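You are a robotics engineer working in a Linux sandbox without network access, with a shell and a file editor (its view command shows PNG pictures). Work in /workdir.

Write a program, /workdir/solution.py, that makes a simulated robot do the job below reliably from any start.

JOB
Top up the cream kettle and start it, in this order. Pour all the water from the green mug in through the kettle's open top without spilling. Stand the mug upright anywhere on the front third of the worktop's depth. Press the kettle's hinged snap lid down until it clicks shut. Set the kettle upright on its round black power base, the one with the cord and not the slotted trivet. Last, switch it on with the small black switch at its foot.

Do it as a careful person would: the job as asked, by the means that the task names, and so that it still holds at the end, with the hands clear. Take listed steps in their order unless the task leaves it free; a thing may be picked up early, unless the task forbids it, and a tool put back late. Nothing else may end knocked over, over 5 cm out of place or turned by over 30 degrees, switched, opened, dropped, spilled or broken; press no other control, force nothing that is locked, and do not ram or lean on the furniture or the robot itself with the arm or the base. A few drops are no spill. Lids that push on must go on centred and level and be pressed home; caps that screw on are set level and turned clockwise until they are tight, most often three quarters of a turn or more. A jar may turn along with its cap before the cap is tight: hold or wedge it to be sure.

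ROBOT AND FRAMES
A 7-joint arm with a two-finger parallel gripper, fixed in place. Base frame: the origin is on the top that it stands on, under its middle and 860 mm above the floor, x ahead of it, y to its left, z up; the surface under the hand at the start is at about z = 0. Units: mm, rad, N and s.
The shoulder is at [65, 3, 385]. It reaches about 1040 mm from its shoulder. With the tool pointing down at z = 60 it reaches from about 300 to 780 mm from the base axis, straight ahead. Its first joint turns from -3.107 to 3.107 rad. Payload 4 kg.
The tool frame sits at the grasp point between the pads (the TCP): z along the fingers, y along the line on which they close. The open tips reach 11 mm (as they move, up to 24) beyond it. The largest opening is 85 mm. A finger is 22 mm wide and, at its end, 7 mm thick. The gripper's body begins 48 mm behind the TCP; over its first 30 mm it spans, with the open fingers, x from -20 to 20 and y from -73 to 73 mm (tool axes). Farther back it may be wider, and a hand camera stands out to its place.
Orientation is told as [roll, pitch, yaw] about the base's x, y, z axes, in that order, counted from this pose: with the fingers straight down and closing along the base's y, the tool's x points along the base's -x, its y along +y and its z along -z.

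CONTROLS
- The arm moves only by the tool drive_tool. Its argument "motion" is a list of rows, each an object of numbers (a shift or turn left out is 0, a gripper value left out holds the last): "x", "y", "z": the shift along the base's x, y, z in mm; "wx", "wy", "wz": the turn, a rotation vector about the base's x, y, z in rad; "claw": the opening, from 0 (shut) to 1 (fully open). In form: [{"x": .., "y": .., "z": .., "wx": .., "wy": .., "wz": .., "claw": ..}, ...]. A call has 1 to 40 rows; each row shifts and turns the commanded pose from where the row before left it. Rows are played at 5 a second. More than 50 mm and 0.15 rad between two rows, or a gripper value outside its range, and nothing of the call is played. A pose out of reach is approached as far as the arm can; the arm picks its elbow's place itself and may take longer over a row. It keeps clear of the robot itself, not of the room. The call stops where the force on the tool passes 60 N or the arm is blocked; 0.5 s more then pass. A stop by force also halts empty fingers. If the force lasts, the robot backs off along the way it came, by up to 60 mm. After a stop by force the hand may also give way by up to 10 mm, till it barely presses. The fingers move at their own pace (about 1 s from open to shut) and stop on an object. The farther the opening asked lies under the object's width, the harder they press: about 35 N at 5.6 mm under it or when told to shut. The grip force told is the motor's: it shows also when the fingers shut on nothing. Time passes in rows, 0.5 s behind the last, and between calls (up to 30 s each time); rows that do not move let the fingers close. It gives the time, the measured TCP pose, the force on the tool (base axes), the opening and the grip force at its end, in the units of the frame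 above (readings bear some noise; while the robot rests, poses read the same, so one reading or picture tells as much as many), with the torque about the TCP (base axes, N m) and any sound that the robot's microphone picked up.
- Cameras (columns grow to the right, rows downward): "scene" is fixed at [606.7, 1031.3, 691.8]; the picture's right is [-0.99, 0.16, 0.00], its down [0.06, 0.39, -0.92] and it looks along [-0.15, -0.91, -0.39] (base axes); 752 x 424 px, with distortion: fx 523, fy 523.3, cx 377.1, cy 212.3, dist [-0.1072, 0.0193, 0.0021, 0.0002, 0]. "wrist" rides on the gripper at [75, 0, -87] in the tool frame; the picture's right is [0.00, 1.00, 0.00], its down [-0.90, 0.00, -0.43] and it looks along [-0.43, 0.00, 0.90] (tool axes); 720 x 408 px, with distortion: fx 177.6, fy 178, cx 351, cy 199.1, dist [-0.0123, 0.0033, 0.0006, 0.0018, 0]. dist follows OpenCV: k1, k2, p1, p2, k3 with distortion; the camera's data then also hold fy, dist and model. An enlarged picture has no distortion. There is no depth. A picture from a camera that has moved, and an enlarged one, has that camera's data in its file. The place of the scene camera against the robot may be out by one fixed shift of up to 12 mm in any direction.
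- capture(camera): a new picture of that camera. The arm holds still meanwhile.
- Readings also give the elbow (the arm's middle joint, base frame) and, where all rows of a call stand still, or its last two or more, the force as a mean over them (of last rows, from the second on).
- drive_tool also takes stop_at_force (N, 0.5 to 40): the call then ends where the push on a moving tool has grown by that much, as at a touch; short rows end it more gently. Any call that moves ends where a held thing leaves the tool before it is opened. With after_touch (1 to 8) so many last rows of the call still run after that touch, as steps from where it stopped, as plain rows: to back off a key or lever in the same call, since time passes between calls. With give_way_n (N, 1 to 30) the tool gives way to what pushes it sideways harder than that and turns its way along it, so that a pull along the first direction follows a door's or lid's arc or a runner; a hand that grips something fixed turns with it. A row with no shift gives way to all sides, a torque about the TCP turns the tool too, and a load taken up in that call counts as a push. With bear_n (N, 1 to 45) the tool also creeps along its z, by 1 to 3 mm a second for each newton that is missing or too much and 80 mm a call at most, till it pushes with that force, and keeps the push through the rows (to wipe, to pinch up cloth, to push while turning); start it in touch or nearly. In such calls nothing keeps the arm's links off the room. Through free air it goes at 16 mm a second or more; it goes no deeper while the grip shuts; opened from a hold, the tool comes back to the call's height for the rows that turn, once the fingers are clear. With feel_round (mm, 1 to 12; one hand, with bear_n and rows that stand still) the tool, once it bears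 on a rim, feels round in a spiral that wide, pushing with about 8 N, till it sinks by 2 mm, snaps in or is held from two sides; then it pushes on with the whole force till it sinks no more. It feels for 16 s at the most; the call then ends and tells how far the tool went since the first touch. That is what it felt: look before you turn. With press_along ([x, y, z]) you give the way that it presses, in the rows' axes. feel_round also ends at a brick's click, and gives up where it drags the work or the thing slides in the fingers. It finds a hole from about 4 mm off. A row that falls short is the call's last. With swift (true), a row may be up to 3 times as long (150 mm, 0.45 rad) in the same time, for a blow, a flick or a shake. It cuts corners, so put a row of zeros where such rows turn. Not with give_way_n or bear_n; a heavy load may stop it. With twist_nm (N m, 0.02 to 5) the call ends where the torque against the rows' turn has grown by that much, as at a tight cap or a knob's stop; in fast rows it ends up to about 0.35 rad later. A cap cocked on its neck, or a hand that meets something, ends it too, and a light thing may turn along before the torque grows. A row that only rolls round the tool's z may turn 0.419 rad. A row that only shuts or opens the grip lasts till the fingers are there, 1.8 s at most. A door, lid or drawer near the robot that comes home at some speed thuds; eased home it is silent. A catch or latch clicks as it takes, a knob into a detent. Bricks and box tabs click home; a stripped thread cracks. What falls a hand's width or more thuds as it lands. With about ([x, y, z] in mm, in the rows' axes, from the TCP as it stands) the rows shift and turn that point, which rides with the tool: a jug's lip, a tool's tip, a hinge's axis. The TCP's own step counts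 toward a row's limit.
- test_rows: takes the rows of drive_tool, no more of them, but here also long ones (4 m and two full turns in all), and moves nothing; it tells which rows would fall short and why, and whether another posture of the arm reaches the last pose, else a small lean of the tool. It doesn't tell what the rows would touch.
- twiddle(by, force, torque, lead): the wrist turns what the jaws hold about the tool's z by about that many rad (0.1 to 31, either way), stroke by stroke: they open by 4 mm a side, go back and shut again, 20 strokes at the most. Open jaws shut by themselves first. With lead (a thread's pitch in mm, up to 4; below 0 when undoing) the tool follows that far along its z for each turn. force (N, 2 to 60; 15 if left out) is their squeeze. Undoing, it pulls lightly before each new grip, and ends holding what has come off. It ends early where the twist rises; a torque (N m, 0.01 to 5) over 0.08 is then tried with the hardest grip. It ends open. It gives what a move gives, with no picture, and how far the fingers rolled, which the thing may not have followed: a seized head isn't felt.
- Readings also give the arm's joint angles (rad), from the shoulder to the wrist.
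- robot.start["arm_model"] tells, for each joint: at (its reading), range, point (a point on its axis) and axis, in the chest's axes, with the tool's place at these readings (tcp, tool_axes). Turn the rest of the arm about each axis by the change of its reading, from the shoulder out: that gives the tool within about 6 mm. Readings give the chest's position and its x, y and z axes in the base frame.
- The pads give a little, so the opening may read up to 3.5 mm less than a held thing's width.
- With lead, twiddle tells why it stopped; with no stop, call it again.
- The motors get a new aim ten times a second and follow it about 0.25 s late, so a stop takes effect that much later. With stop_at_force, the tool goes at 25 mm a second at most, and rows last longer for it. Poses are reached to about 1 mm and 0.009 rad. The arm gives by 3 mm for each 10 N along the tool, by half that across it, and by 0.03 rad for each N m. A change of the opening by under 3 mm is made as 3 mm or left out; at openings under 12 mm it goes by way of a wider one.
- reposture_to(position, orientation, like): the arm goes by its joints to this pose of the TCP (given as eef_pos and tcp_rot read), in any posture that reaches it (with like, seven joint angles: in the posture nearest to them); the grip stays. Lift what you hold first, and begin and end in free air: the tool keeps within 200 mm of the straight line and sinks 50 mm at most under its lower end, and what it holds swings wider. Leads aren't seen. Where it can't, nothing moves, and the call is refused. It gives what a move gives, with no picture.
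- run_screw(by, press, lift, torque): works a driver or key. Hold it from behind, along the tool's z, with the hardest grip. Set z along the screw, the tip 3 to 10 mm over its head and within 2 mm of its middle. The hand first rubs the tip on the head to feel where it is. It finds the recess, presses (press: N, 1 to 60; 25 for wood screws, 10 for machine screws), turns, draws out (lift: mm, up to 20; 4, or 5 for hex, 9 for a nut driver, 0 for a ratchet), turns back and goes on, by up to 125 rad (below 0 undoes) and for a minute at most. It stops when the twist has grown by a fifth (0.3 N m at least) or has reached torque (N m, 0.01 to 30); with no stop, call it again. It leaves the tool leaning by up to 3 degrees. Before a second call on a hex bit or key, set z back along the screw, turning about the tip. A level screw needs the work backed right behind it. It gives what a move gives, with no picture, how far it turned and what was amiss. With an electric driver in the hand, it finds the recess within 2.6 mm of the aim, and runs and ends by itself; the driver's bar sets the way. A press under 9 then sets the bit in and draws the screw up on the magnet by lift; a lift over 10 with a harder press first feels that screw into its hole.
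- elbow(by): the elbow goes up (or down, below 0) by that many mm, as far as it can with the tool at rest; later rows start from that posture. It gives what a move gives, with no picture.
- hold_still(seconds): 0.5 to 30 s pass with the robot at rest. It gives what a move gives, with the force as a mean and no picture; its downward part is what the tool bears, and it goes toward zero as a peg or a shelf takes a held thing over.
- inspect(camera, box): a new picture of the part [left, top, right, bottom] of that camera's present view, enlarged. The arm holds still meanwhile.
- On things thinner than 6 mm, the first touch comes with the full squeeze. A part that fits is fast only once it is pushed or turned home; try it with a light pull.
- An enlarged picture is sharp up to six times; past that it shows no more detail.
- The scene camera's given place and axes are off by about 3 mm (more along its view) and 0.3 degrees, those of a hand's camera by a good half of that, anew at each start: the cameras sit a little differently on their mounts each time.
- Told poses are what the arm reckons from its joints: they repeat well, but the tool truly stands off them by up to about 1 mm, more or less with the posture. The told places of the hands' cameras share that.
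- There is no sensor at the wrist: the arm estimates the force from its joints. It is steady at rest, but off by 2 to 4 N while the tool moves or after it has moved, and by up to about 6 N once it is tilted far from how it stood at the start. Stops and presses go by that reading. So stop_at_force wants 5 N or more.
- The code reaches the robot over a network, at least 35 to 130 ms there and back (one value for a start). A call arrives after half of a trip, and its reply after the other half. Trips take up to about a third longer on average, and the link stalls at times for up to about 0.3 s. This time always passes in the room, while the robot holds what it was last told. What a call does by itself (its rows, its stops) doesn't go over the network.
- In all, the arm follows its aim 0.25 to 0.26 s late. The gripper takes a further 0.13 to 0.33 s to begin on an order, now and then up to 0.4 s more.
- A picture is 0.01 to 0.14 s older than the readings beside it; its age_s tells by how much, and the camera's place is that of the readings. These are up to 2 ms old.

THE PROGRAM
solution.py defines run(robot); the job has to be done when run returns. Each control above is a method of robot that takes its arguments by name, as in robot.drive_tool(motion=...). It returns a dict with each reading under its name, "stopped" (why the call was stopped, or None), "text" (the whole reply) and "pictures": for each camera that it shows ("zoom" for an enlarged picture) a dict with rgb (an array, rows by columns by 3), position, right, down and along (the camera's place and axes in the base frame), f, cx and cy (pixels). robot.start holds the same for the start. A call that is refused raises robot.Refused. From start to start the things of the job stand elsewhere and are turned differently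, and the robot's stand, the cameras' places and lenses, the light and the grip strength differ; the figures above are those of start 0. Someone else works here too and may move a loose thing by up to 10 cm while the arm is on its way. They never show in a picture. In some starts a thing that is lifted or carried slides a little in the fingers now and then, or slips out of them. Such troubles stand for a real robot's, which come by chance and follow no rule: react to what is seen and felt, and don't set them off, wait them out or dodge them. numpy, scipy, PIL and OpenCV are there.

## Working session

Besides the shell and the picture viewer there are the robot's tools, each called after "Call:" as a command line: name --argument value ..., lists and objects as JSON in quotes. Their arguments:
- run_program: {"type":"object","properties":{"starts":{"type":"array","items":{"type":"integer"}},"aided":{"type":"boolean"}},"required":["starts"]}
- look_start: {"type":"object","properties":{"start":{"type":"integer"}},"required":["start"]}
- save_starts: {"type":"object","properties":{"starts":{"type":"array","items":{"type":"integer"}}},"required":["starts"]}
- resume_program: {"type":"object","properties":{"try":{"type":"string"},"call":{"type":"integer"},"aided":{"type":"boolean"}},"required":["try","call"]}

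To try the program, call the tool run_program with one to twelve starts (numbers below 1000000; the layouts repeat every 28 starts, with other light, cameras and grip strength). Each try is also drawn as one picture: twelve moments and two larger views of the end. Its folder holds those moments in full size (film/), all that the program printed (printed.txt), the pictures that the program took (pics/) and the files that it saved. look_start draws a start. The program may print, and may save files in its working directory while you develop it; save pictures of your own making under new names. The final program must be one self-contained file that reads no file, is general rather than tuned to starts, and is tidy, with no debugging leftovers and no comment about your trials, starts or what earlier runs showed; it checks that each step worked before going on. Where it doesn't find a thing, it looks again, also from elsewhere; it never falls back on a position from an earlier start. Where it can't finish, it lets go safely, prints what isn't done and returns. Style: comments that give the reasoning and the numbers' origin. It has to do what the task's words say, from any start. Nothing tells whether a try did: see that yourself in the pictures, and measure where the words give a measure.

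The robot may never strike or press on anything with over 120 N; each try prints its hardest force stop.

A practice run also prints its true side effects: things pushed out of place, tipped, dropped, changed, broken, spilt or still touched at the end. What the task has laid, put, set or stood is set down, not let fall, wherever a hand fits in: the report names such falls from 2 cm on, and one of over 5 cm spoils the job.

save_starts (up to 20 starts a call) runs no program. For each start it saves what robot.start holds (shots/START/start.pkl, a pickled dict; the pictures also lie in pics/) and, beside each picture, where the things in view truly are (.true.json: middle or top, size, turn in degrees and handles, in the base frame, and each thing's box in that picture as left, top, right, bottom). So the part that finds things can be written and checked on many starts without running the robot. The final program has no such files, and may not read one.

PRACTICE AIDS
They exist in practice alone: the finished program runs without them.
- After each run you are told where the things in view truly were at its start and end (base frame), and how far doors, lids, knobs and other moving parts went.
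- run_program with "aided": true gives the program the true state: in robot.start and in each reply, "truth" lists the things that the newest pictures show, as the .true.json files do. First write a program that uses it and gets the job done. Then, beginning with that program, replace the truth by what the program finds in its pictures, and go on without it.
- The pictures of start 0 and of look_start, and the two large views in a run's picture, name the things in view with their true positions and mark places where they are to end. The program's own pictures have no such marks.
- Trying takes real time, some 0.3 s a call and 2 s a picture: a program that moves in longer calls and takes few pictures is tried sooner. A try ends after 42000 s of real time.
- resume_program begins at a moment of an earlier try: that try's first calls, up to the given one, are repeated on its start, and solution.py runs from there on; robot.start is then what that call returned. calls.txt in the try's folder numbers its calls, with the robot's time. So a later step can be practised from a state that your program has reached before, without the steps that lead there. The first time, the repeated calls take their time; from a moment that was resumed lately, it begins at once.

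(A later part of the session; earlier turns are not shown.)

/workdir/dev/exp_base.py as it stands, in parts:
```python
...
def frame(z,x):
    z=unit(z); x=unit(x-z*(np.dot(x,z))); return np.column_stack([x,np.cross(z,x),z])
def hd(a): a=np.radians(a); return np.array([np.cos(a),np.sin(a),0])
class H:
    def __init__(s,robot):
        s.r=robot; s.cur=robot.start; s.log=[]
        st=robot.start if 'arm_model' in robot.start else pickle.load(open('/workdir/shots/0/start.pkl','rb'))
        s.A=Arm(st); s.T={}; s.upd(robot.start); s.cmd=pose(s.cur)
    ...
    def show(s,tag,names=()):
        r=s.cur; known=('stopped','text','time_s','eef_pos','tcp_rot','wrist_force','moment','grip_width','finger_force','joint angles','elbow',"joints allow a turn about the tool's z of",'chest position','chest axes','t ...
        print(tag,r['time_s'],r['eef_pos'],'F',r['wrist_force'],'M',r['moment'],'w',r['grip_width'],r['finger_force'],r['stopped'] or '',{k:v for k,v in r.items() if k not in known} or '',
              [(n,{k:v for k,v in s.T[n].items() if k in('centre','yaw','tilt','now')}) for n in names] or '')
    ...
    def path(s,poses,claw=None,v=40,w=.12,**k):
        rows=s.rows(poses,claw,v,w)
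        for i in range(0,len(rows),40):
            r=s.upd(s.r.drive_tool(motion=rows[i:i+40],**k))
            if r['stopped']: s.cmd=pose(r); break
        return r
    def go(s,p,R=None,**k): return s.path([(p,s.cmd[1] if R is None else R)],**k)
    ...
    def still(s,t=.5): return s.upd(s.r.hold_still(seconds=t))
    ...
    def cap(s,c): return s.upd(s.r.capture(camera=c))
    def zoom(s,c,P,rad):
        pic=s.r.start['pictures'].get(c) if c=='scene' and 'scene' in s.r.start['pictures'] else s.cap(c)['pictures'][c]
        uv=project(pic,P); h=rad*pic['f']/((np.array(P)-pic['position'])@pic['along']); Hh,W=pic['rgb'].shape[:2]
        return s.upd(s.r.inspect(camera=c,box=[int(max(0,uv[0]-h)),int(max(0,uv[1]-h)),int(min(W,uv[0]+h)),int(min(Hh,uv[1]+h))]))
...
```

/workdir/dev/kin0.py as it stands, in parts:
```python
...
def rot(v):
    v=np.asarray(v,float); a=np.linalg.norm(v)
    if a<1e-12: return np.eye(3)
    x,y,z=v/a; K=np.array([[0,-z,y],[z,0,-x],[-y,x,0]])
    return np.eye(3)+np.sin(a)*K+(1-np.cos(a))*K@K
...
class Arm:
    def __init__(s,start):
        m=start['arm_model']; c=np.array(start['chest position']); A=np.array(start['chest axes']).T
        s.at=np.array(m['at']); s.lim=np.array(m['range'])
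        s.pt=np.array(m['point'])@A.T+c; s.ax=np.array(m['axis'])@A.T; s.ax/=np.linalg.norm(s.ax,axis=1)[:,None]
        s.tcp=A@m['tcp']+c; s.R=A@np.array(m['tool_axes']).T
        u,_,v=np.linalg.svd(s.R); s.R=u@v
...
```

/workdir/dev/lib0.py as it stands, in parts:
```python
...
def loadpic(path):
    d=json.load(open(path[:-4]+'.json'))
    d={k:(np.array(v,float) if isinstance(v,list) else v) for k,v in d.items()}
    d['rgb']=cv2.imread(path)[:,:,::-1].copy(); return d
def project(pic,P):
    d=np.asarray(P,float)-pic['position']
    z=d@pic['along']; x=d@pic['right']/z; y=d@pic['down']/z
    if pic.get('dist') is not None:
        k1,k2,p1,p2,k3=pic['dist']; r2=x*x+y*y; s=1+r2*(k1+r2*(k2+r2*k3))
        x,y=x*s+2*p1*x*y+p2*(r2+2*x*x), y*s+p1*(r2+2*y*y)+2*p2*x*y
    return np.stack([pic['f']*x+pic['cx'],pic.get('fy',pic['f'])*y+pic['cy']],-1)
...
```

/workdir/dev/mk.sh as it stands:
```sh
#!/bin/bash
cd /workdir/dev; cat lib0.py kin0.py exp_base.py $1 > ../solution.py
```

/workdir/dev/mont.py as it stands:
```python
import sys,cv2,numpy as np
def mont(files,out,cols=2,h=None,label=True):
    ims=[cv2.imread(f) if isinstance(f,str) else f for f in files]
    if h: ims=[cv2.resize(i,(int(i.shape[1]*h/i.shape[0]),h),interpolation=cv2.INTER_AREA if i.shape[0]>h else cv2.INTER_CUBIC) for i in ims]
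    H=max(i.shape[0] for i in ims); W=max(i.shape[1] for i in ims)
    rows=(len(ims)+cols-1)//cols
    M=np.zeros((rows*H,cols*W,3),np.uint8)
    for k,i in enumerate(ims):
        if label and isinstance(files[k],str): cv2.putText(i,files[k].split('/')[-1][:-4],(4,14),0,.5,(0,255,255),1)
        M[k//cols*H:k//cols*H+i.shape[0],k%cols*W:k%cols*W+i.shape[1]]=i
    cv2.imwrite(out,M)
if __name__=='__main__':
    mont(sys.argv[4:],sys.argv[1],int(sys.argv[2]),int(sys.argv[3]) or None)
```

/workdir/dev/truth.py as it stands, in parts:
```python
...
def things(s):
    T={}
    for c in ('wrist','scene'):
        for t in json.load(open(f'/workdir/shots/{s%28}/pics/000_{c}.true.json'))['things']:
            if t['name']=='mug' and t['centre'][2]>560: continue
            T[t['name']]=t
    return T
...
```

View /workdir/view/a.png

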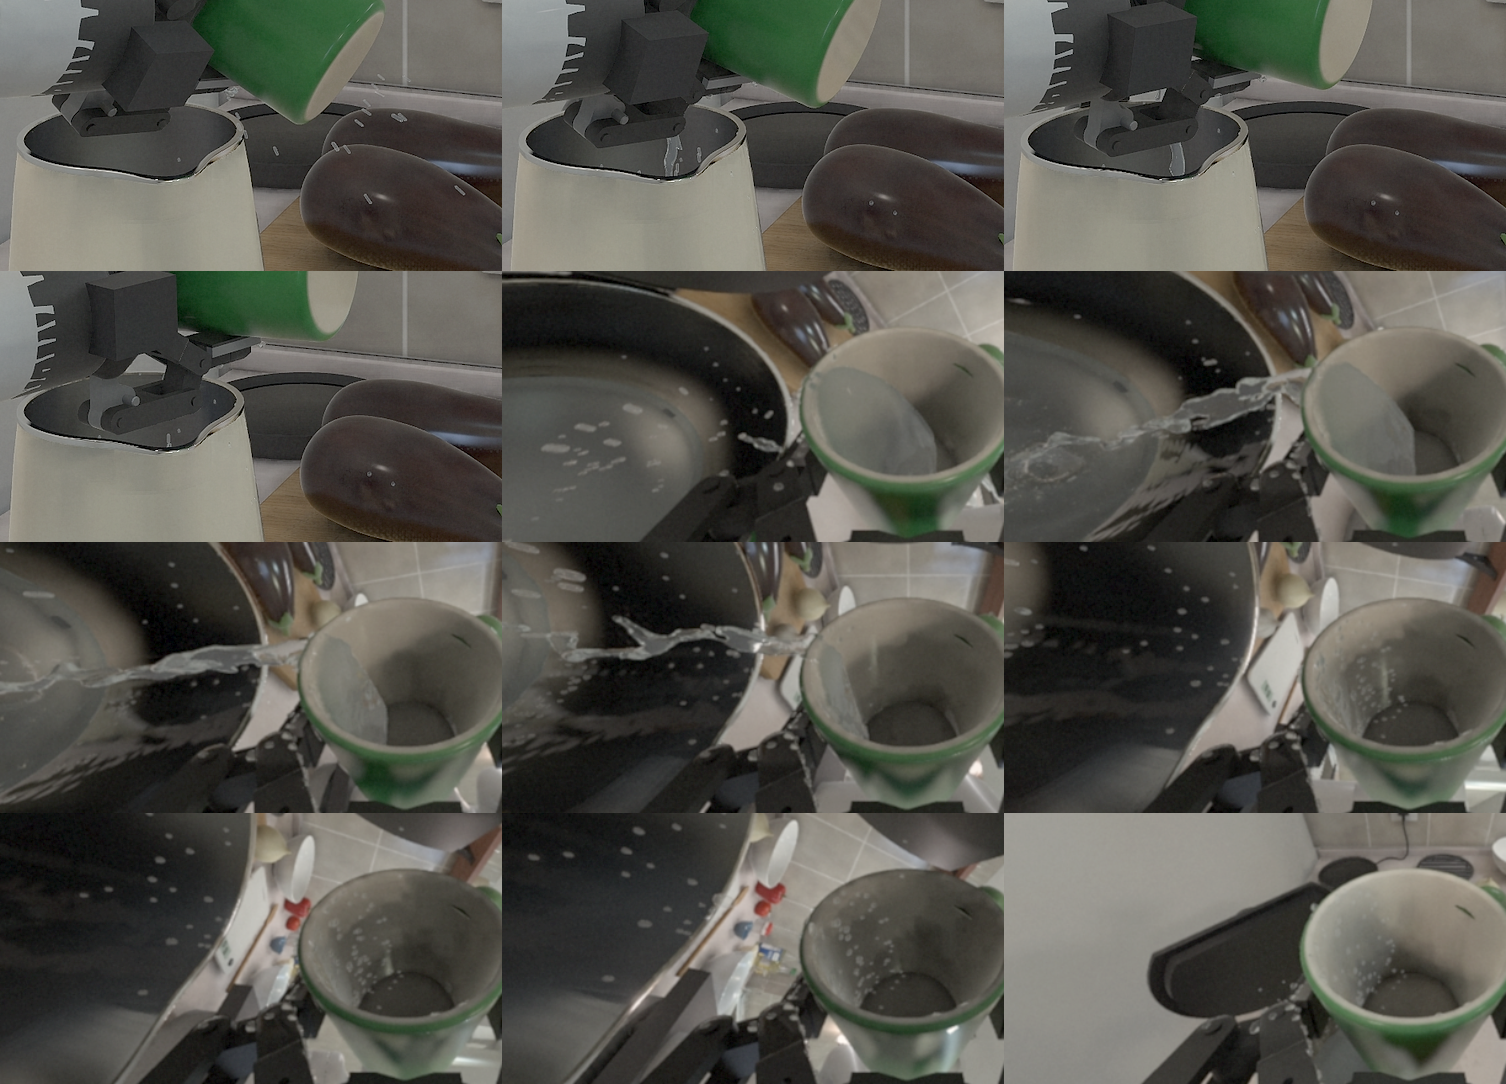

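```bash
cd /workdir; sed -n 13,18p runs/007*/calls.txt; cat > dev/e4.py <<'E'
def run(robot):
    h=H(robot); o=np.array([557,2,0.])-31.33*hd(-45); h.cap('scene')
    ph=np.radians(20); a=hd(-20); R2=frame(a*np.cos(ph)-Z*np.sin(ph),Z); p=hd(-20+GAM)
    def at(th,H_,off):
        T=rot(np.cross(Z,p)*np.radians(th)); return o+p*off+Z*H_-T@(p*39+Z*40),T@R2
    h.go(h.cmd[0]+Z*100); h.go(*at(0,400,-10),v=15); h.go(*at(30,HH+20,0)); h.show('over',['mug'])
    for th in (50,60,70,80,90,105):
        h.go(*at(th,HH,0),v=8,w=RATE); h.show('th%d'%th,['mug']); h.cap('wrist'); h.zoom('scene',o+Z*250,130)
    h.still(2); h.go(*at(0,400,-10)); h.go(h.cmd[0]-hd(0)*100); h.zoom('scene',o+Z*50,150); h.cap('wrist'); h.show('end',['kettle lid'])
GAM,HH,RATE=30,345,.05
E
dev/mk.sh e4.py
```

```text
13 27.3 s hold_still
14 30.7 s drive_tool
15 33.2 s drive_tool
16 34.3 s hold_still
17 34.4 s capture
18 36.6 s drive_tool
```

Call:
resume_program --try "007_start20" --call 14 --aided true

```text
start 20: the program ran to its end; ended at 56 s after 34 calls; force stops 0; side effects: spilled 4 ml or g; mug is still touched; something was spilt; picture: runs/008_start20/film.png
truly, at the start (base frame, mm): mug middle [322.0, 37.0, 48.0], turned -160.0 degrees; kettle middle [557.0, 2.0, 98.0], turned -45.0 degrees; kettle lid middle [573.0, -13.0, 256.0], turned to 81.9 degrees (shut 0.0, open 82.0); kettle base top [667.0, -496.0, 17.0], turned 180.0 degrees; kettle switch middle [507.0, -84.0, 22.0], turned to -0.0 degrees (shut 0.0, open 14.0)
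truly, at the end (base frame, mm): mug middle [473.0, 0.0, 353.0], turned -81.0 degrees; kettle middle [557.0, 2.0, 98.0], turned -45.0 degrees; kettle lid middle [573.0, -13.0, 256.0], turned to 81.8 degrees (shut 0.0, open 82.0); kettle base top [667.0, -496.0, 17.0], turned 180.0 degrees; kettle switch middle [507.0, -84.0, 22.0], turned to 0.0 degrees (shut 0.0, open 14.0); aubergine middle [449.0, -235.0, 63.0], turned 172.0 degrees; garlic bulb middle [290.0, -240.0, 48.0], turned 180.0 degrees
truly, parts that move: kettle lid turns from 0 (shut) to 82 (open) degrees: 81.9 at the start, 81.8 to 81.9 on the way, 81.8 at the end; kettle switch turns from 0 (shut) to 14 (open) degrees: -0 at the start, -0 to -0 on the way, 0 at the end; top wide drawer slides from 0 (shut) to 380 (open) mm: 0 at the start, 0 to 0 on the way, 0 at the end; kitchen scale tare button slides from 0 (shut) to 2 (open) mm: -0 at the start, -0 to -0 on the way, -0 at the end
over 37.4 [466.8, 17.7, 352.5] F [1.6, 1.1, -1.8] M [0.22, 0.42, -0.39] w 76.4 33.6   [('mug', {'centre': [468.0, -3.0, 343.0], 'yaw': -81.0, 'tilt': 30})]
th50 39.3 [464.3, 18.1, 351.7] F [-0.4, 0.3, -0.9] M [0.21, 0.25, -0.13] w 76.4 33.7   [('mug', {'centre': [462.0, -3.0, 344.0], 'yaw': -81.0, 'tilt': 50})]
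th60 40.9 [465.8, 18.1, 360.9] F [-0.9, -0.2, -2.2] M [0.19, 0.04, -0.28] w 76.4 33.3   [('mug', {'centre': [463.0, -3.0, 354.0], 'yaw': -80.0, 'tilt': 60})]
th70 42.5 [469.5, 18.1, 370.4] F [-0.6, -0.1, -2.3] M [0.05, 0.03, -0.15] w 76.4 33.6   [('mug', {'centre': [465.0, -4.0, 365.0], 'yaw': -80.0, 'tilt': 70})]
th80 44.1 [474.3, 19.2, 379.0] F [-2.3, -1.2, -3.2] M [-0.08, -0.32, -0.26] w 76.4 33.4   [('mug', {'centre': [469.0, -3.0, 375.0], 'yaw': -80.0, 'tilt': 80})]
th90 45.8 [480.0, 20.8, 386.4] F [0.7, -0.3, -1.6] M [0.14, -0.03, -0.21] w 76.4 32.9   [('mug', {'centre': [474.0, -1.0, 384.0], 'yaw': -80.0, 'tilt': 90})]
th105 47.8 [491.2, 21.9, 395.2] F [1.6, -1.4, -1.8] M [0.24, 0.08, -0.32] w 76.4 32.8   [('mug', {'centre': [485.0, 0.0, 395.0], 'yaw': -80.0, 'tilt': 105})]
end 56.1 [466.5, 19.2, 362.0] F [-0.6, -2.0, -0.9] M [0.35, 0.5, 0.03] w 76.4 33.2  {'out of reach, approached as far as the arm can': 'row 1 (row 1: joint 4 at its end (1 is at the shoulder); short by 29.0 mm and 0.0 rad)'} [('kettle lid', {'centre': [573.0, -13.0, 256.0], 'now': 81.8})]
```

```bash
cd /workdir/runs/008*/pics; ls *.png | tr '\n' ' '; z=($(ls *zoom.png | tail -7)); w=($(ls *wrist.png | tail -7)); python3 - <<E
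import sys; sys.path.insert(0,'/workdir/dev')
from mont import *
g=lambda i:(255*(i/255.)**.65).astype(np.uint8)
z="${z[*]}".split(); w="${w[*]}".split()
Z=[g(cv2.imread(f)[:,190:570]) for f in z[1:5]]
W=[g(cv2.resize(cv2.imread(f)[0:300,220:490],(380,421))) for f in w[1:5]]
mont(Z+W,'/workdir/view/a.png',4,None)
E
```

```text
019_scene.png 025_wrist.png 026_scene.png 027_zoom.png 029_wrist.png 030_scene.png 031_zoom.png 033_wrist.png 034_scene.png 035_zoom.png 037_wrist.png 038_scene.png 039_zoom.png 041_wrist.png 042_scene.png 043_zoom.png 045_wrist.png 046_scene.png 047_zoom.png 052_scene.png 053_zoom.png 054_wrist.png 
```

View /workdir/view/a.png

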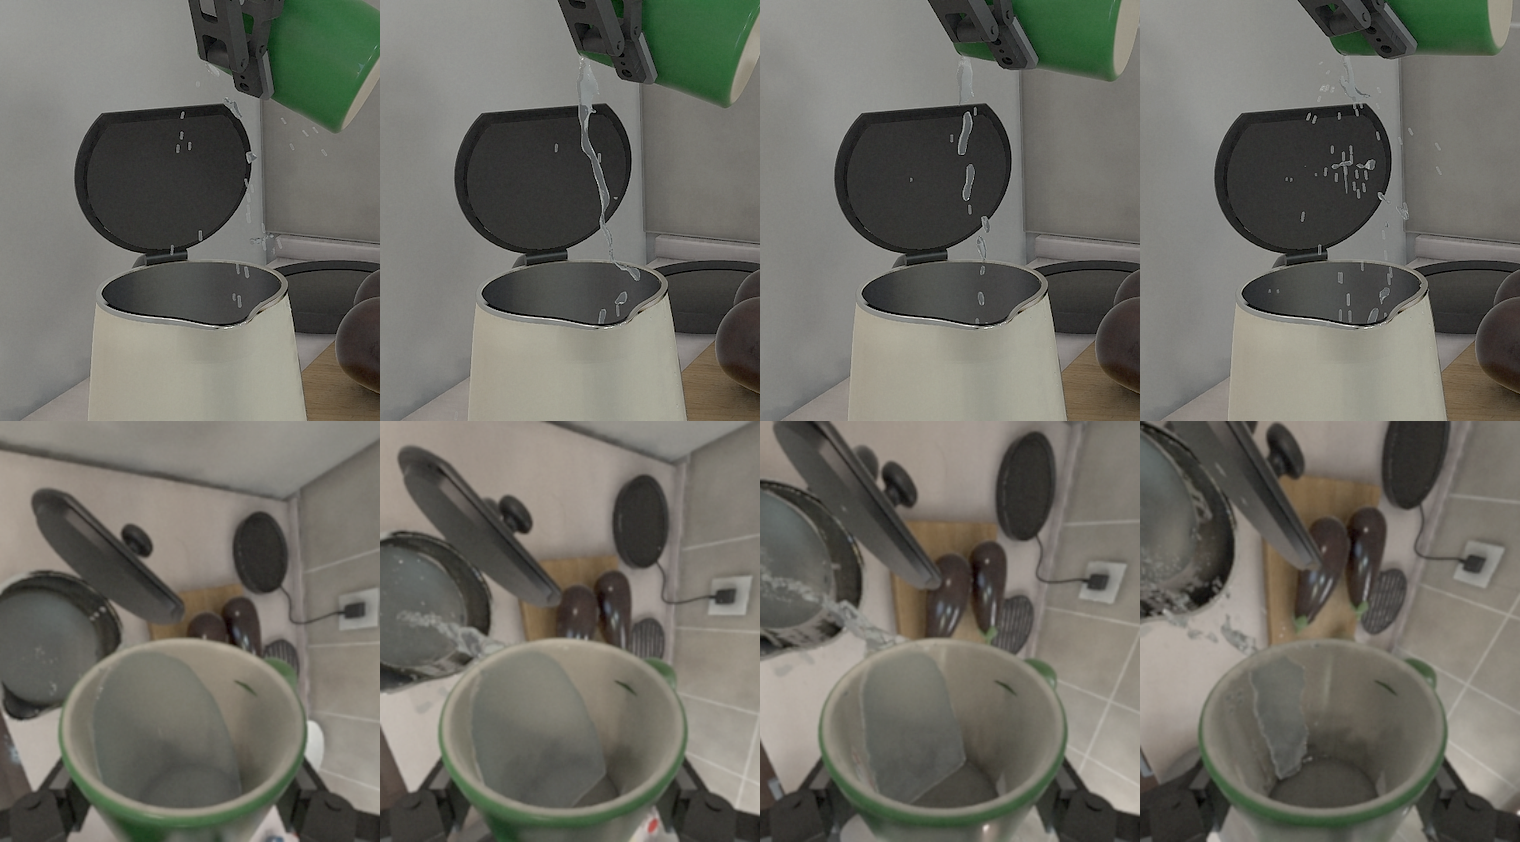

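```bash
mkdir -p /workdir/src; cd /workdir/src; cat > a_head.py <<'E'
"""Top up the kettle from the mug, shut its lid, set it on its base and switch it on.

The program finds the worktop's corner, the mug, the kettle and the base by fitting
their shapes to its pictures. For each step it lists many ways to do it, plays them
through on a model of the arm and the room, and takes the one with the most room to
spare. It looks again just before each touch and checks each step after it.

Units are mm, rad and N. A pose is a 4 x 4 matrix in the base frame; most functions
take stacks of poses or points, so that many ways are weighed at once.
"""
from collections import namedtuple
from itertools import product

import cv2
import numpy as np
from scipy import ndimage
from scipy.sparse.csgraph import dijkstra
from scipy.spatial.transform import Rotation

EX, EY, UP = np.eye(3)
DEG = np.pi / 180
RANDOM = np.random.default_rng(0)


class Trouble(Exception):
    """A step can't go on as it was planned."""


# ---------------------------------------------------------------- poses

def unit(v):
    v = np.asarray(v, float)
    return v / np.maximum(np.linalg.norm(v, axis=-1, keepdims=True), 1e-12)


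def times(amount, v):
    """Vectors v scaled by a stack of amounts."""
    return np.asarray(amount, float)[..., None] * v


def heading(angle):
    return times(np.cos(angle), EX) + times(np.sin(angle), EY)


def wrapped(angle):
    return (angle + np.pi) % (2 * np.pi) - np.pi


def turned(v):
    """The matrix of a rotation vector (Rodrigues)."""
    v = np.asarray(v, float)
    half = np.linalg.norm(v, axis=-1)[..., None, None] / (2 * np.pi)
    k = np.cross(np.eye(3), v[..., None, :])
    return np.eye(3) + np.sinc(2 * half) * k + 0.5 * np.sinc(half) ** 2 * (k @ k)


def turn_vector(r):
    """The rotation vector of a matrix, for turns short of a half turn."""
    sine = (r - np.swapaxes(r, -1, -2))[..., [2, 0, 1], [1, 2, 0]] / 2
    cosine = (np.trace(r, axis1=-2, axis2=-1) - 1) / 2
    return times(np.arctan2(np.linalg.norm(sine, axis=-1), cosine), unit(sine))


def pose(place=(0, 0, 0), axes=np.eye(3)):
    place = np.asarray(place, float)
    t = np.zeros(np.broadcast_shapes(place.shape[:-1], axes.shape[:-2]) + (4, 4))
    t[..., :3, :3], t[..., :3, 3], t[..., 3, 3] = axes, place, 1
    return t


def place_of(t):
    return t[..., :3, 3]


def yaw_of(t):
    return np.arctan2(t[..., 1, 0], t[..., 0, 0])


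def tilt_of(t):
    return np.arccos(np.clip(t[..., 2, 2], -1, 1))


def inverse(t):
    back = np.swapaxes(t[..., :3, :3], -1, -2)
    return pose(-(back @ t[..., :3, 3:])[..., 0], back)


def carried(t, points):
    """Points (..., n, 3) of a frame t, told in the frame that t is told in."""
    return points @ np.swapaxes(t[..., :3, :3], -1, -2) + t[..., None, :3, 3]


def upright(place, yaw):
    return pose(place, turned(times(yaw, UP)))


def aimed(place, z, x):
    """A pose with its z along z and its x as near to x as can be."""
    z = unit(z)
    y = unit(np.cross(z, x))
    return pose(place, np.stack(np.broadcast_arrays(np.cross(y, z), y, z), -1))


def about(point, v):
    """The motion that turns by the rotation vector v about a point."""
    return pose(point, turned(v)) @ pose(-np.asarray(point, float))


def raised(t, by):
    return pose(times(by, UP)) @ t


def backed(t, by):
    """A tool pose drawn back along the fingers."""
    return t @ pose(times(by, -UP))


def gap_between(a, b):
    """The shift and the turn that lead from pose a to pose b."""
    return (place_of(b) - place_of(a),
            turn_vector(b[..., :3, :3] @ np.swapaxes(a[..., :3, :3], -1, -2)))


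def part_way(a, b, share):
    shift, turn = gap_between(a, b)
    return pose(place_of(a) + times(share, shift), turned(times(share, turn)) @ a[..., :3, :3])


def chain(*keys, steps=1):
    """Stacks of key poses joined to paths (ways, poses, 4, 4), in straight steps."""
    keys = np.broadcast_arrays(*[k.reshape(-1, 4, 4) for k in keys])
    path = [part_way(a, b, (i + 1) / steps) for a, b in zip(keys, keys[1:]) for i in range(steps)]
    return np.stack([keys[0]] + path, 1)


def choices(*options):
    """All combinations of the options, as one array for each."""
    return np.array(list(product(*options)), float).T


E
cat > b_shapes.py <<'E'
# ---------------------------------------------------------------- shapes
# The sizes of the things and the furniture were measured in enlarged pictures. A thing's
# frame is at the middle of its foot, with z up and x toward its handle.

MUG_RADIUS, MUG_HEIGHT = 39.0, 95.0
MUG_HANDLE = np.array([[38, 0, 78], [54, 0, 80], [67, 0, 71], [72, 0, 55], [68, 0, 37],
                       [55, 0, 25], [38, 0, 22]], float)  # the middle line of its loop
MUG_HANDLE_RADIUS = 5.5

KETTLE_HEIGHT, KETTLE_FOOT, KETTLE_RIM = 196.0, 78.0, 62.0  # height, radii
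KETTLE_HANDLE = np.array([[60, 0, 179], [100, 0, 181], [117, 0, 174], [125, 0, 158],
                          [129, 0, 72], [123, 0, 52], [107, 0, 43], [73, 0, 36]], float)
KETTLE_HANDLE_RADIUS = 12.0
SPOUT = np.array([[-54, 0, 170], [-69, 0, 188]], float)
HINGE = np.array([61.5, 0, 199])
LID_OPEN, LID_AJAR = 82 * DEG, 3 * DEG  # standing open; lying on its catch
LID_RADIUS, LID_FRONT = 61.0, -46.0  # a disc with its front cut off for the spout
KNOB, KNOB_RADIUS = np.array([-13, 0, 230.0]), 13.0  # the middle of its top, lid shut
SWITCH_YAW = -60 * DEG
SWITCH_PIVOT, SWITCH_TRAVEL = np.array([72, 0, 22.0]), 14 * DEG
PADDLE_MIDDLE, PADDLE_HALF = np.array([111.5, 0, 22]), np.array([14, 13, 4.0])

BASE_RADIUS, BASE_RIM, BASE_SEAT = 89.5, 23.0, 17.0  # radius, heights
TRIVET_HEIGHT = 18.0

# The room's frame is at the worktop's corner between its front edge and the side wall,
# with x along that edge toward the wall and y out to the front.
DEPTH = 750.0
CLUTTER = 110.0  # the food and bowls behind the front third are no taller
FAR = 5000.0
ROOM_BOXES = np.array([
    [[20, -FAR, -FAR], [FAR, FAR, FAR]],  # side wall
    [[-FAR, -FAR, -FAR], [FAR, -755, FAR]],  # back wall
    [[-FAR, -FAR, 540], [-340, -570, 700]],  # shelf with what stands on it
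    [[-490, -FAR, 410], [-450, -600, 560]],  # its bracket
    [[-325, -FAR, 20], [-270, -705, 190]],  # plug and hanging cord
    [[-65, 135, 195], [FAR, 700, 250]],  # towel rail
    [[-160, 220, 650], [FAR, 360, 890]],  # lamp
    [[-FAR, -FAR, 0], [-1050, -400, 280]],  # bottles
], float)
STAND_BOXES = np.array([  # base frame
    [[-110, -135, 0], [135, 232, 102]],  # plate
    [[-102, 135, 0], [-22, 215, 760]],  # post
    [[-115, 105, 740], [50, 245, 920]],  # its head
], float)


def to_box(p, low, high):
    d = np.maximum(low - p, p - high)
    return np.linalg.norm(np.maximum(d, 0), axis=-1) + np.minimum(d.max(-1), 0)


def to_slab(side, z, low, high):
    """Distance to an upright solid, from the distance to its side and the height."""
    ends = np.maximum(low - z, z - high)
    return (np.hypot(np.maximum(side, 0), np.maximum(ends, 0))
            + np.minimum(np.maximum(side, ends), 0))


def to_line(p, corners):
    best = np.inf
    for a, b in zip(corners, corners[1:]):
        share = np.clip((p - a) @ (b - a) / ((b - a) @ (b - a)), 0, 1)
        best = np.minimum(best, np.linalg.norm(p - a - times(share, b - a), axis=-1))
    return best


def ring(radius, z, count, middle=(0, 0, 0)):
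    return radius * heading(np.arange(count) * 2 * np.pi / count) + z * UP + middle


def balls(points, radius):
    points = np.asarray(points, float).reshape(-1, 3)
    return np.column_stack([points, np.full(len(points), radius)])


def kettle_radius(z):
    return np.interp(z, [20, KETTLE_HEIGHT - 6], [KETTLE_FOOT, KETTLE_RIM])


def lid_frame(angle):
    return about(HINGE, times(angle, EY))


def switch_frame(angle=0.0):
    return upright((0, 0, 0), SWITCH_YAW) @ about(SWITCH_PIVOT, times(angle, EY))


def to_mug(p):
    body = to_slab(np.hypot(p[..., 0], p[..., 1]) - MUG_RADIUS, p[..., 2], 0, MUG_HEIGHT)
    return np.minimum(body, to_line(p, MUG_HANDLE) - MUG_HANDLE_RADIUS)


def to_lid(p, angle):
    p = carried(inverse(lid_frame(angle)), p)
    side = np.maximum(np.hypot(p[..., 0], p[..., 1]) - LID_RADIUS, LID_FRONT - p[..., 0])
    dome = KETTLE_HEIGHT + 7 + np.clip(-0.3 * side, 0, 12)
    knob = np.hypot(p[..., 0] - KNOB[0], p[..., 1]) - KNOB_RADIUS
    return np.minimum(to_slab(side, p[..., 2], KETTLE_HEIGHT, dome),
                      to_slab(knob, p[..., 2], KNOB[2] - 11, KNOB[2]))


def to_kettle_body(p):
    side = np.hypot(p[..., 0], p[..., 1]) - kettle_radius(p[..., 2])
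    return np.minimum.reduce([to_slab(side, p[..., 2], 0, KETTLE_HEIGHT), to_line(p, SPOUT) - 9,
                              to_line(p, KETTLE_HANDLE) - KETTLE_HANDLE_RADIUS])


def to_switch(p):
    p = carried(inverse(switch_frame()), p)
    return to_box(p, PADDLE_MIDDLE - PADDLE_HALF, PADDLE_MIDDLE + PADDLE_HALF)


# Balls (x, y, z, radius) that stand for a thing while it is carried.
MUG_BALLS = np.vstack([balls(ring(MUG_RADIUS - 5, z, 14), 5) for z in (4, 26, 48, 70, 91)]
                      + [balls(MUG_HANDLE, MUG_HANDLE_RADIUS)])
KETTLE_BALLS = np.vstack(
    [balls(ring(kettle_radius(z) - 12, z, 12), 12) for z in (12, 100, 190)]
    + [balls(KETTLE_HANDLE, KETTLE_HANDLE_RADIUS), balls(SPOUT, 9), balls(KNOB, 10),
       balls(carried(switch_frame(), PADDLE_MIDDLE + [[9, -9, 0], [9, 9, 0]]), 5)])

FULL_OPENING = 85.0
FINGER_WIDTH = 22.0


def knuckle(opening):
    """(y, z) of a finger's joint: it swings on a link of 57.5 mm about (13, -77.5)."""
    y = opening / 2 + 7.7
    return np.array([y, -77.5 + np.sqrt(57.5 ** 2 - (y - 13) ** 2)])


def tip_reach(opening):
    """How far the tips stand beyond the TCP: 11 mm when open, 24 mm when shut."""
    return knuckle(opening)[1] + 44.5


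def finger_balls(opening):
    joint = knuckle(opening)
    outer = joint + [18, -6.5]
    swing = np.arcsin((knuckle(FULL_OPENING)[0] - 13) / 57.5) - np.arcsin((joint[0] - 13) / 57.5)
    crank = np.array([30.6, -83.5]) + 31.7 * np.array([np.cos(swing - 0.12), np.sin(swing - 0.12)])
    parts = [(np.linspace([opening / 2 + 4, joint[1] + 11], [opening / 2 + 4, joint[1] + 40.5], 4),
              7, 4),  # pad
             ([joint + [1, 12], joint + [8, 2]], 6, 7),  # its back
             (np.linspace(joint, [13, -77.5], 4)[:3], 12.5, 7),  # inner link
             (np.linspace(outer, crank, 4), 7, 7)]  # outer link
    return np.vstack([balls([(sx * x, sy * y, z) for y, z in line], radius)
                      for line, x, radius in parts for sx in (-1, 1) for sy in (-1, 1)])


PALM_BALLS = np.vstack([
    balls([(x, y, -58) for x in (-9, 9) for y in (-15, 0, 15)], 10),
    balls([(0, y, -78) for y in (-18, 18)], 21),
    balls([(0, 0, z) for z in (-112, -140, -170, -200, -235)], 42),  # the wrist's barrel
    balls([(-38, y, z) for y in (-10, 10) for z in (-90, -113)], 18),  # the box on its back
    balls([(82, 0, -99)], 24), balls([(56, 0, -116)], 11),  # camera and stalk
    balls([(57, y, -148) for y in (-25, 0, 25)], 27)])  # the housing behind them


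def hand_balls(opening):
    return np.vstack([finger_balls(opening), PALM_BALLS])


def least_gap(distance, frames, parts):
    """How near balls that ride on each of the frames come to a shape."""
    return (distance(carried(frames, parts[..., :3])) - parts[..., 3]).min(-1)


class World:
    """Where things are known to be, and how far points are from them."""

    def __init__(self):
        self.room = self.mug = self.kettle = self.base = None
        self.lid = LID_OPEN
        self.tall = None  # (frame, mm a cell, map of distances to tall things round the base)

    def but(self, **changes):
        other = World()
        other.__dict__.update(self.__dict__, **changes)
        return other

    def to_kettle(self, p):
        return np.minimum.reduce([to_kettle_body(p), to_lid(p, self.lid), to_switch(p)])

    def to_clutter(self, p):
        """All behind the front third counts as taken, but for what was seen to be low."""
        side = carried(inverse(self.room), p)[..., 1] + DEPTH / 3
        low = to_slab(side, p[..., 2], -FAR, BASE_RIM)
        if self.tall is not None:
            frame, cell, free = self.tall
            at = carried(inverse(frame), p)[..., 1::-1] / cell + (len(free) - 1) / 2
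            side = np.maximum(side, ndimage.map_coordinates(free, at.T, order=1, cval=-FAR).T)
        return np.minimum(low, to_slab(side, p[..., 2], -FAR, CLUTTER))

    def distance(self, points, skip=()):
        p = points.reshape(-1, 3)
        d = np.full(len(p), 150.0)  # farther than this is all the same

        def meet(near, shape):
            d[near] = np.minimum(d[near], shape(p[near]))

        for boxes, at in ((STAND_BOXES, p), (ROOM_BOXES, carried(inverse(self.room), p))):
            for low, high in boxes:
                near = ((at > low - 150) & (at < high + 150)).all(-1)
                d[near] = np.minimum(d[near], to_box(at[near], low, high))
        if "top" not in skip:
            d = np.minimum(d, to_slab(at[:, 1], p[:, 2], -FAR, 0))
        if "clutter" not in skip:
            meet(p[:, 2] < CLUTTER + 150, self.to_clutter)
        for name, shape, reach in (("mug", to_mug, 200), ("kettle", self.to_kettle, 300)):
            frame = getattr(self, name)
            if frame is not None and name not in skip:
                near = np.linalg.norm(p - place_of(frame) - 0.5 * reach * UP, axis=-1) < reach
                meet(near, lambda q: shape(carried(inverse(frame), q)))
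        return d.reshape(points.shape[:-1])


E
cat > c_arm.py <<'E'
# ---------------------------------------------------------------- the arm and its plans

class Arm:
    """Kinematics from the arm's own model, for stacks of joint angles."""

    def __init__(self, start):
        model = start["arm_model"]
        chest = pose(start["chest position"], np.array(start["chest axes"]).T)
        self.at, self.limits = np.array(model["at"]), np.array(model["range"])
        self.points = carried(chest, np.array(model["point"]))
        self.axes = unit(np.array(model["axis"]) @ chest[:3, :3].T)
        x, _, z = np.array(model["tool_axes"])
        self.tool = chest @ aimed(model["tcp"], z, x)
        self.shoulder = self.points[1]
        elbow, wrist = self.points[3], self.points[5]
        self.reach = np.linalg.norm(elbow - self.shoulder) + np.linalg.norm(wrist - elbow)
        self.wrist = carried(inverse(self.tool), wrist[None])

    def forward(self, q):
        """The tool's pose, and a point on each joint's axis with that axis."""
        turns = turned(times(q - self.at, self.axes))
        r, shift, points, axes = np.eye(3), np.zeros(q.shape[:-1] + (3,)), [], []
        for i in range(7):
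            points.append(r @ self.points[i] + shift)
            r = r @ turns[..., i, :, :]
            axes.append(r @ self.axes[i])
            shift = points[-1] - r @ self.points[i]
        return pose(shift, r) @ self.tool, np.stack(points, -2), np.stack(axes, -2)

    def solve(self, q, goal, rounds):
        """Steps of least joint motion toward a pose, which is how the arm itself moves.
        Gives the angles and whether they reach the pose."""
        for i in range(rounds + 1):
            tool, points, axes = self.forward(q)
            shift, turn = gap_between(tool, goal)
            miss = np.concatenate([shift / 1000, turn], -1)
            if i == rounds:
                return q, np.abs(miss).max(-1) < 0.002
            j = np.concatenate([np.cross(axes, place_of(tool)[..., None, :] - points) / 1000,
                                axes], -1)
            gram = np.swapaxes(j, -1, -2) @ j + 1e-5 * np.eye(6)
            step = (j @ np.linalg.solve(gram, miss[..., None]))[..., 0]
            step /= np.maximum(1, np.abs(step).max(-1, keepdims=True) / 0.5)
            q = np.clip(q + step, *self.limits.T)

    def postures(self, goals):
        """One posture for each goal, from a random elbow-up guess."""
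        wrist = carried(goals, self.wrist)[:, 0] - self.shoulder
        swing = RANDOM.uniform(-1, 1, len(goals))
        q = np.array([0, 0.6, 0, 1.4, 0, 0.8, 0]) + RANDOM.uniform(-1, 1, (len(goals), 7)) * [
            0, 0.3, 0, 0.3, 2.0, 1.0, 2.6]
        q[:, 0], q[:, 2] = np.arctan2(wrist[:, 1], wrist[:, 0]) + 0.7 * swing, 1.2 * swing
        return self.solve(q, goals, 20)

    def spare_angle(self, q):
        return np.minimum(q - self.limits[:, 0], self.limits[:, 1] - q).min(-1)

    def in_reach(self, tools):
        """A quick test by the wrist's distance; the folded elbow leaves it 245 mm out."""
        d = np.linalg.norm(carried(tools, self.wrist)[..., 0, :] - self.shoulder, axis=-1)
        return (d < self.reach - 8) & (d > 255)

    def clearance(self, q, world):
        """How near the links come to the room, and the hand to the links."""
        tool, points, _ = self.forward(q)
        shoulder, elbow, wrist = (points[..., i, None, :] for i in (1, 3, 5))
        upper = shoulder + times(np.linspace(0, 1, 6), elbow - shoulder)
        fore = elbow + times(np.linspace(0.2, 1, 5), wrist - elbow)
        # The links are 90 mm thick; the housings of their joints stand out sideways.
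        radii = np.array([55, 58, 65, 70, 62, 55, 50, 52, 60])
        room = (world.distance(np.concatenate([upper[..., 2:, :], fore], -2)) - radii).min(-1)
        column = self.shoulder - times([0, 80, 160, 240], UP)
        own = np.concatenate([upper[..., 1:4, :], np.broadcast_to(column, q.shape[:-1] + (4, 3))], -2)
        hand = carried(tool, np.array([[0, 0, 0], [0, 0, -70], [40, 0, -125], [0, 0, -220.0]]))
        apart = np.linalg.norm(hand[..., None, :] - own[..., None, :, :], axis=-1).min((-1, -2))
        return np.minimum(room, apart - 130)


# A stretch of a plan: paths of the tool (ways, poses, 4, 4), the fingers' opening, the
# clearance that it needs, what the hand may touch, and what it carries as (its balls, its
# pose in the tool's frame for each way, what it may touch).
Leg = namedtuple("Leg", "path opening margin touch load", defaults=(15.0, (), None))
Plan = namedtuple("Plan", "index posture cost")

ARM_MARGIN = 12.0
JOINT_MARGIN = 0.16  # nearer to a joint's end the arm leaves the path of least motion


def hand_room(world, legs, ways):
    """For these ways, the least clearance that hand and load have beyond each leg's margin."""
    spare = np.full(len(ways), np.inf)
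    for leg in legs:
        live = spare > 0
        path = leg.path[ways[live]]
        room = least_gap(lambda p: world.distance(p, leg.touch), path, hand_balls(leg.opening))
        if leg.load:
            parts, held, touch = leg.load
            held = np.broadcast_to(held, (len(leg.path), 4, 4))[ways[live], None]
            room = np.minimum(room, least_gap(lambda p: world.distance(p, touch), path @ held, parts))
        spare[live] = np.minimum(spare[live], room.min(-1, initial=np.inf) - leg.margin)
    return spare


def arm_cost(arm, world, path, q):
    """Follows paths from the postures q. The cost grows as joints near their ends, as links
    near the room, and where joints must race; it is endless where a path can't be gone."""
    angles, fine = [q], np.ones(len(q), bool)
    for i in range(1, path.shape[1]):
        q, reached = arm.solve(q, path[:, i], 3)
        fine &= reached
        angles.append(q)
    angles = np.stack(angles, 1)
    joints = arm.spare_angle(angles).min(1)
    race = np.abs(np.diff(angles, axis=1)).max((1, 2), initial=0)
    fine &= (joints > JOINT_MARGIN) & (race < 0.6)
    room = np.zeros(len(q))
    room[fine] = arm.clearance(angles[fine], world).min(1, initial=np.inf)
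    cost = (2 * np.maximum(0.45 - joints, 0) + np.maximum(50 - room, 0) / 60
            + 2 * np.maximum(race - 0.3, 0))
    return np.where(fine & (room > ARM_MARGIN), cost, np.inf)


def best_way(arm, world, legs, cost, posture=None, near=None, patience=8):
    """The cheapest way that hand and arm can go, or None. It begins in the given posture, or
    else in the one that suits it best, with a small preference for those near to `near`."""
    path = np.concatenate([leg.path for leg in legs], 1)
    cost = np.broadcast_to(cost, len(path))
    order = np.argsort(cost + RANDOM.uniform(0, 0.05, len(path)))
    order = order[arm.in_reach(path[order]).all(1) & np.isfinite(cost[order])]
    best, pool, rooms = None, order[:0], np.zeros(0)
    while patience and (len(order) or len(pool)):
        while len(order) and len(pool) < 40:
            batch, order = order[:60], order[60:]
            room = hand_room(world, legs, batch)
            pool, rooms = np.r_[pool, batch[room > 0]], np.r_[rooms, room[room > 0]]
        if not len(pool) or best and best.cost < cost[pool].min() + 0.25:
            break
        ways, total = pool, cost[pool] + np.maximum(12 - rooms, 0) / 20
        pool, rooms, patience = pool[:0], rooms[:0], patience - 1
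        if posture is None:
            tries = max(10, 160 // len(ways))
            ways, total = np.repeat(ways, tries), np.repeat(total, tries)
            q, fine = arm.postures(path[ways, 0])
            fine &= arm.spare_angle(q) > JOINT_MARGIN
        else:
            q, fine = arm.solve(np.tile(posture, (len(ways), 1)), path[ways, 0], 6)
        if not fine.any():
            continue
        ways, total, q = ways[fine], total[fine], q[fine]
        total = total + arm_cost(arm, world, path[ways], q)
        if near is not None:
            total += 0.02 * np.abs(q - near).sum(1)
        i = np.argmin(total)
        if total[i] < (best.cost if best else np.inf):
            best = Plan(ways[i], q[i], total[i])
    return best


def find_route(arm, world, start, goal, opening):
    """Postures from start to goal with straight, clear joint moves between them. Random
    postures serve as stops; a move is only checked once the shortest route wants it."""
    hand = hand_balls(opening)

    def room(q):
        return np.minimum(arm.clearance(q, world), least_gap(world.distance, arm.forward(q)[0], hand))

    def clear(a, b):
        q = np.linspace(a, b, 2 + int(np.abs(a - b).sum() / 0.03))
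        # 35 mm to spare, but for the ends of the route, which may be nearer to things.
        need = np.minimum.reduce([np.full(len(q), 35.0)] + [
            room(end[None]) - 3 + 60 * np.abs(q - end).max(1) for end in (start, goal)])
        return (room(q) > need).all()

    if clear(start, goal):
        return [start, goal]
    for spread in (0.35, 0.6, 0.9):
        stops = start + times(RANDOM.uniform(-0.1, 1.1, 500).clip(0, 1), goal - start)
        stops += RANDOM.normal(size=stops.shape) * RANDOM.uniform(0.2, 1, (500, 1)) * spread
        stops = stops[arm.spare_angle(stops) > JOINT_MARGIN]
        stops = np.vstack([start, goal, stops[room(stops) > 50][:150]])
        length = np.linalg.norm((stops[:, None] - stops) * [1, 1, 0.7, 0.8, 0.5, 0.6, 0.3], axis=-1)
        length = length ** 1.2 + 0.25
        passed = set()
        for _ in range(300):
            total, before = dijkstra(length, indices=0, return_predecessors=True)
            if np.isinf(total[1]):
                break
            route = [1]
            while route[0]:
                route.insert(0, before[route[0]])
            for a, b in zip(route, route[1:]):
                if (a, b) not in passed and not clear(stops[a], stops[b]):
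                    length[a, b] = length[b, a] = np.inf
                    break
                passed.add((a, b))
            else:
                return list(stops[route])
    raise Trouble("there is no clear route for the arm")


E
cat > /workdir/dev/t4.py <<'E'
import sys; sys.path.insert(0,'/workdir/dev')
for f in ('a_head','b_shapes','c_arm'): exec(open(f'/workdir/src/{f}.py').read())
import lib0, pickle
from mont import mont
def tool(r): return pose(r['eef_pos'],Rotation.from_euler('xyz',r['tcp_rot']).as_matrix()@np.diag([-1.,1,-1]))
ims=[]
def draw(f,T,w):
    p=lib0.loadpic(f); im=(255*(p['rgb'][:,:,::-1]/255.)**.6).astype(np.uint8).copy(); B=hand_balls(w); P=carried(T,B[:,:3]); uv=lib0.project(p,P); z=(P-p['position'])@p['along']
    for (u,v),r in zip(uv,B[:,3]*p['f']/z): cv2.circle(im,(int(u),int(v)),int(r),(0,255,255),1)
    ims.append(im)
draw('/workdir/runs/004_start3/pics/006_zoom.png',tool(pickle.load(open('/workdir/runs/004_start3/log.pkl','rb'))[4]),85)
L=pickle.load(open('/workdir/runs/007_start20/log.pkl','rb')); zs=[(i,r) for i,r in enumerate(L) if 'zoom' in r['pictures']]
import glob; fs=sorted(glob.glob('/workdir/runs/007_start20/pics/*zoom.png'))
for k in (0,8):
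    r=[x for x in L[:zs[k][0]] if 'eef_pos' in x][-1]; draw(fs[k],tool(r),r['grip_width'])
L=pickle.load(open('/workdir/runs/005_start14/log.pkl','rb')); zs=[(i,r) for i,r in enumerate(L) if 'zoom' in r['pictures']]; fs=sorted(glob.glob('/workdir/runs/005_start14/pics/*zoom.png'))
for k in (2,):
    r=[x for x in L[:zs[k][0]] if 'eef_pos' in x][-1]; draw(fs[k],tool(r),r['grip_width'])
mont(ims,'/workdir/view/a.png',2)
E
python3 /workdir/dev/t4.py
```

```text
(no output)
```

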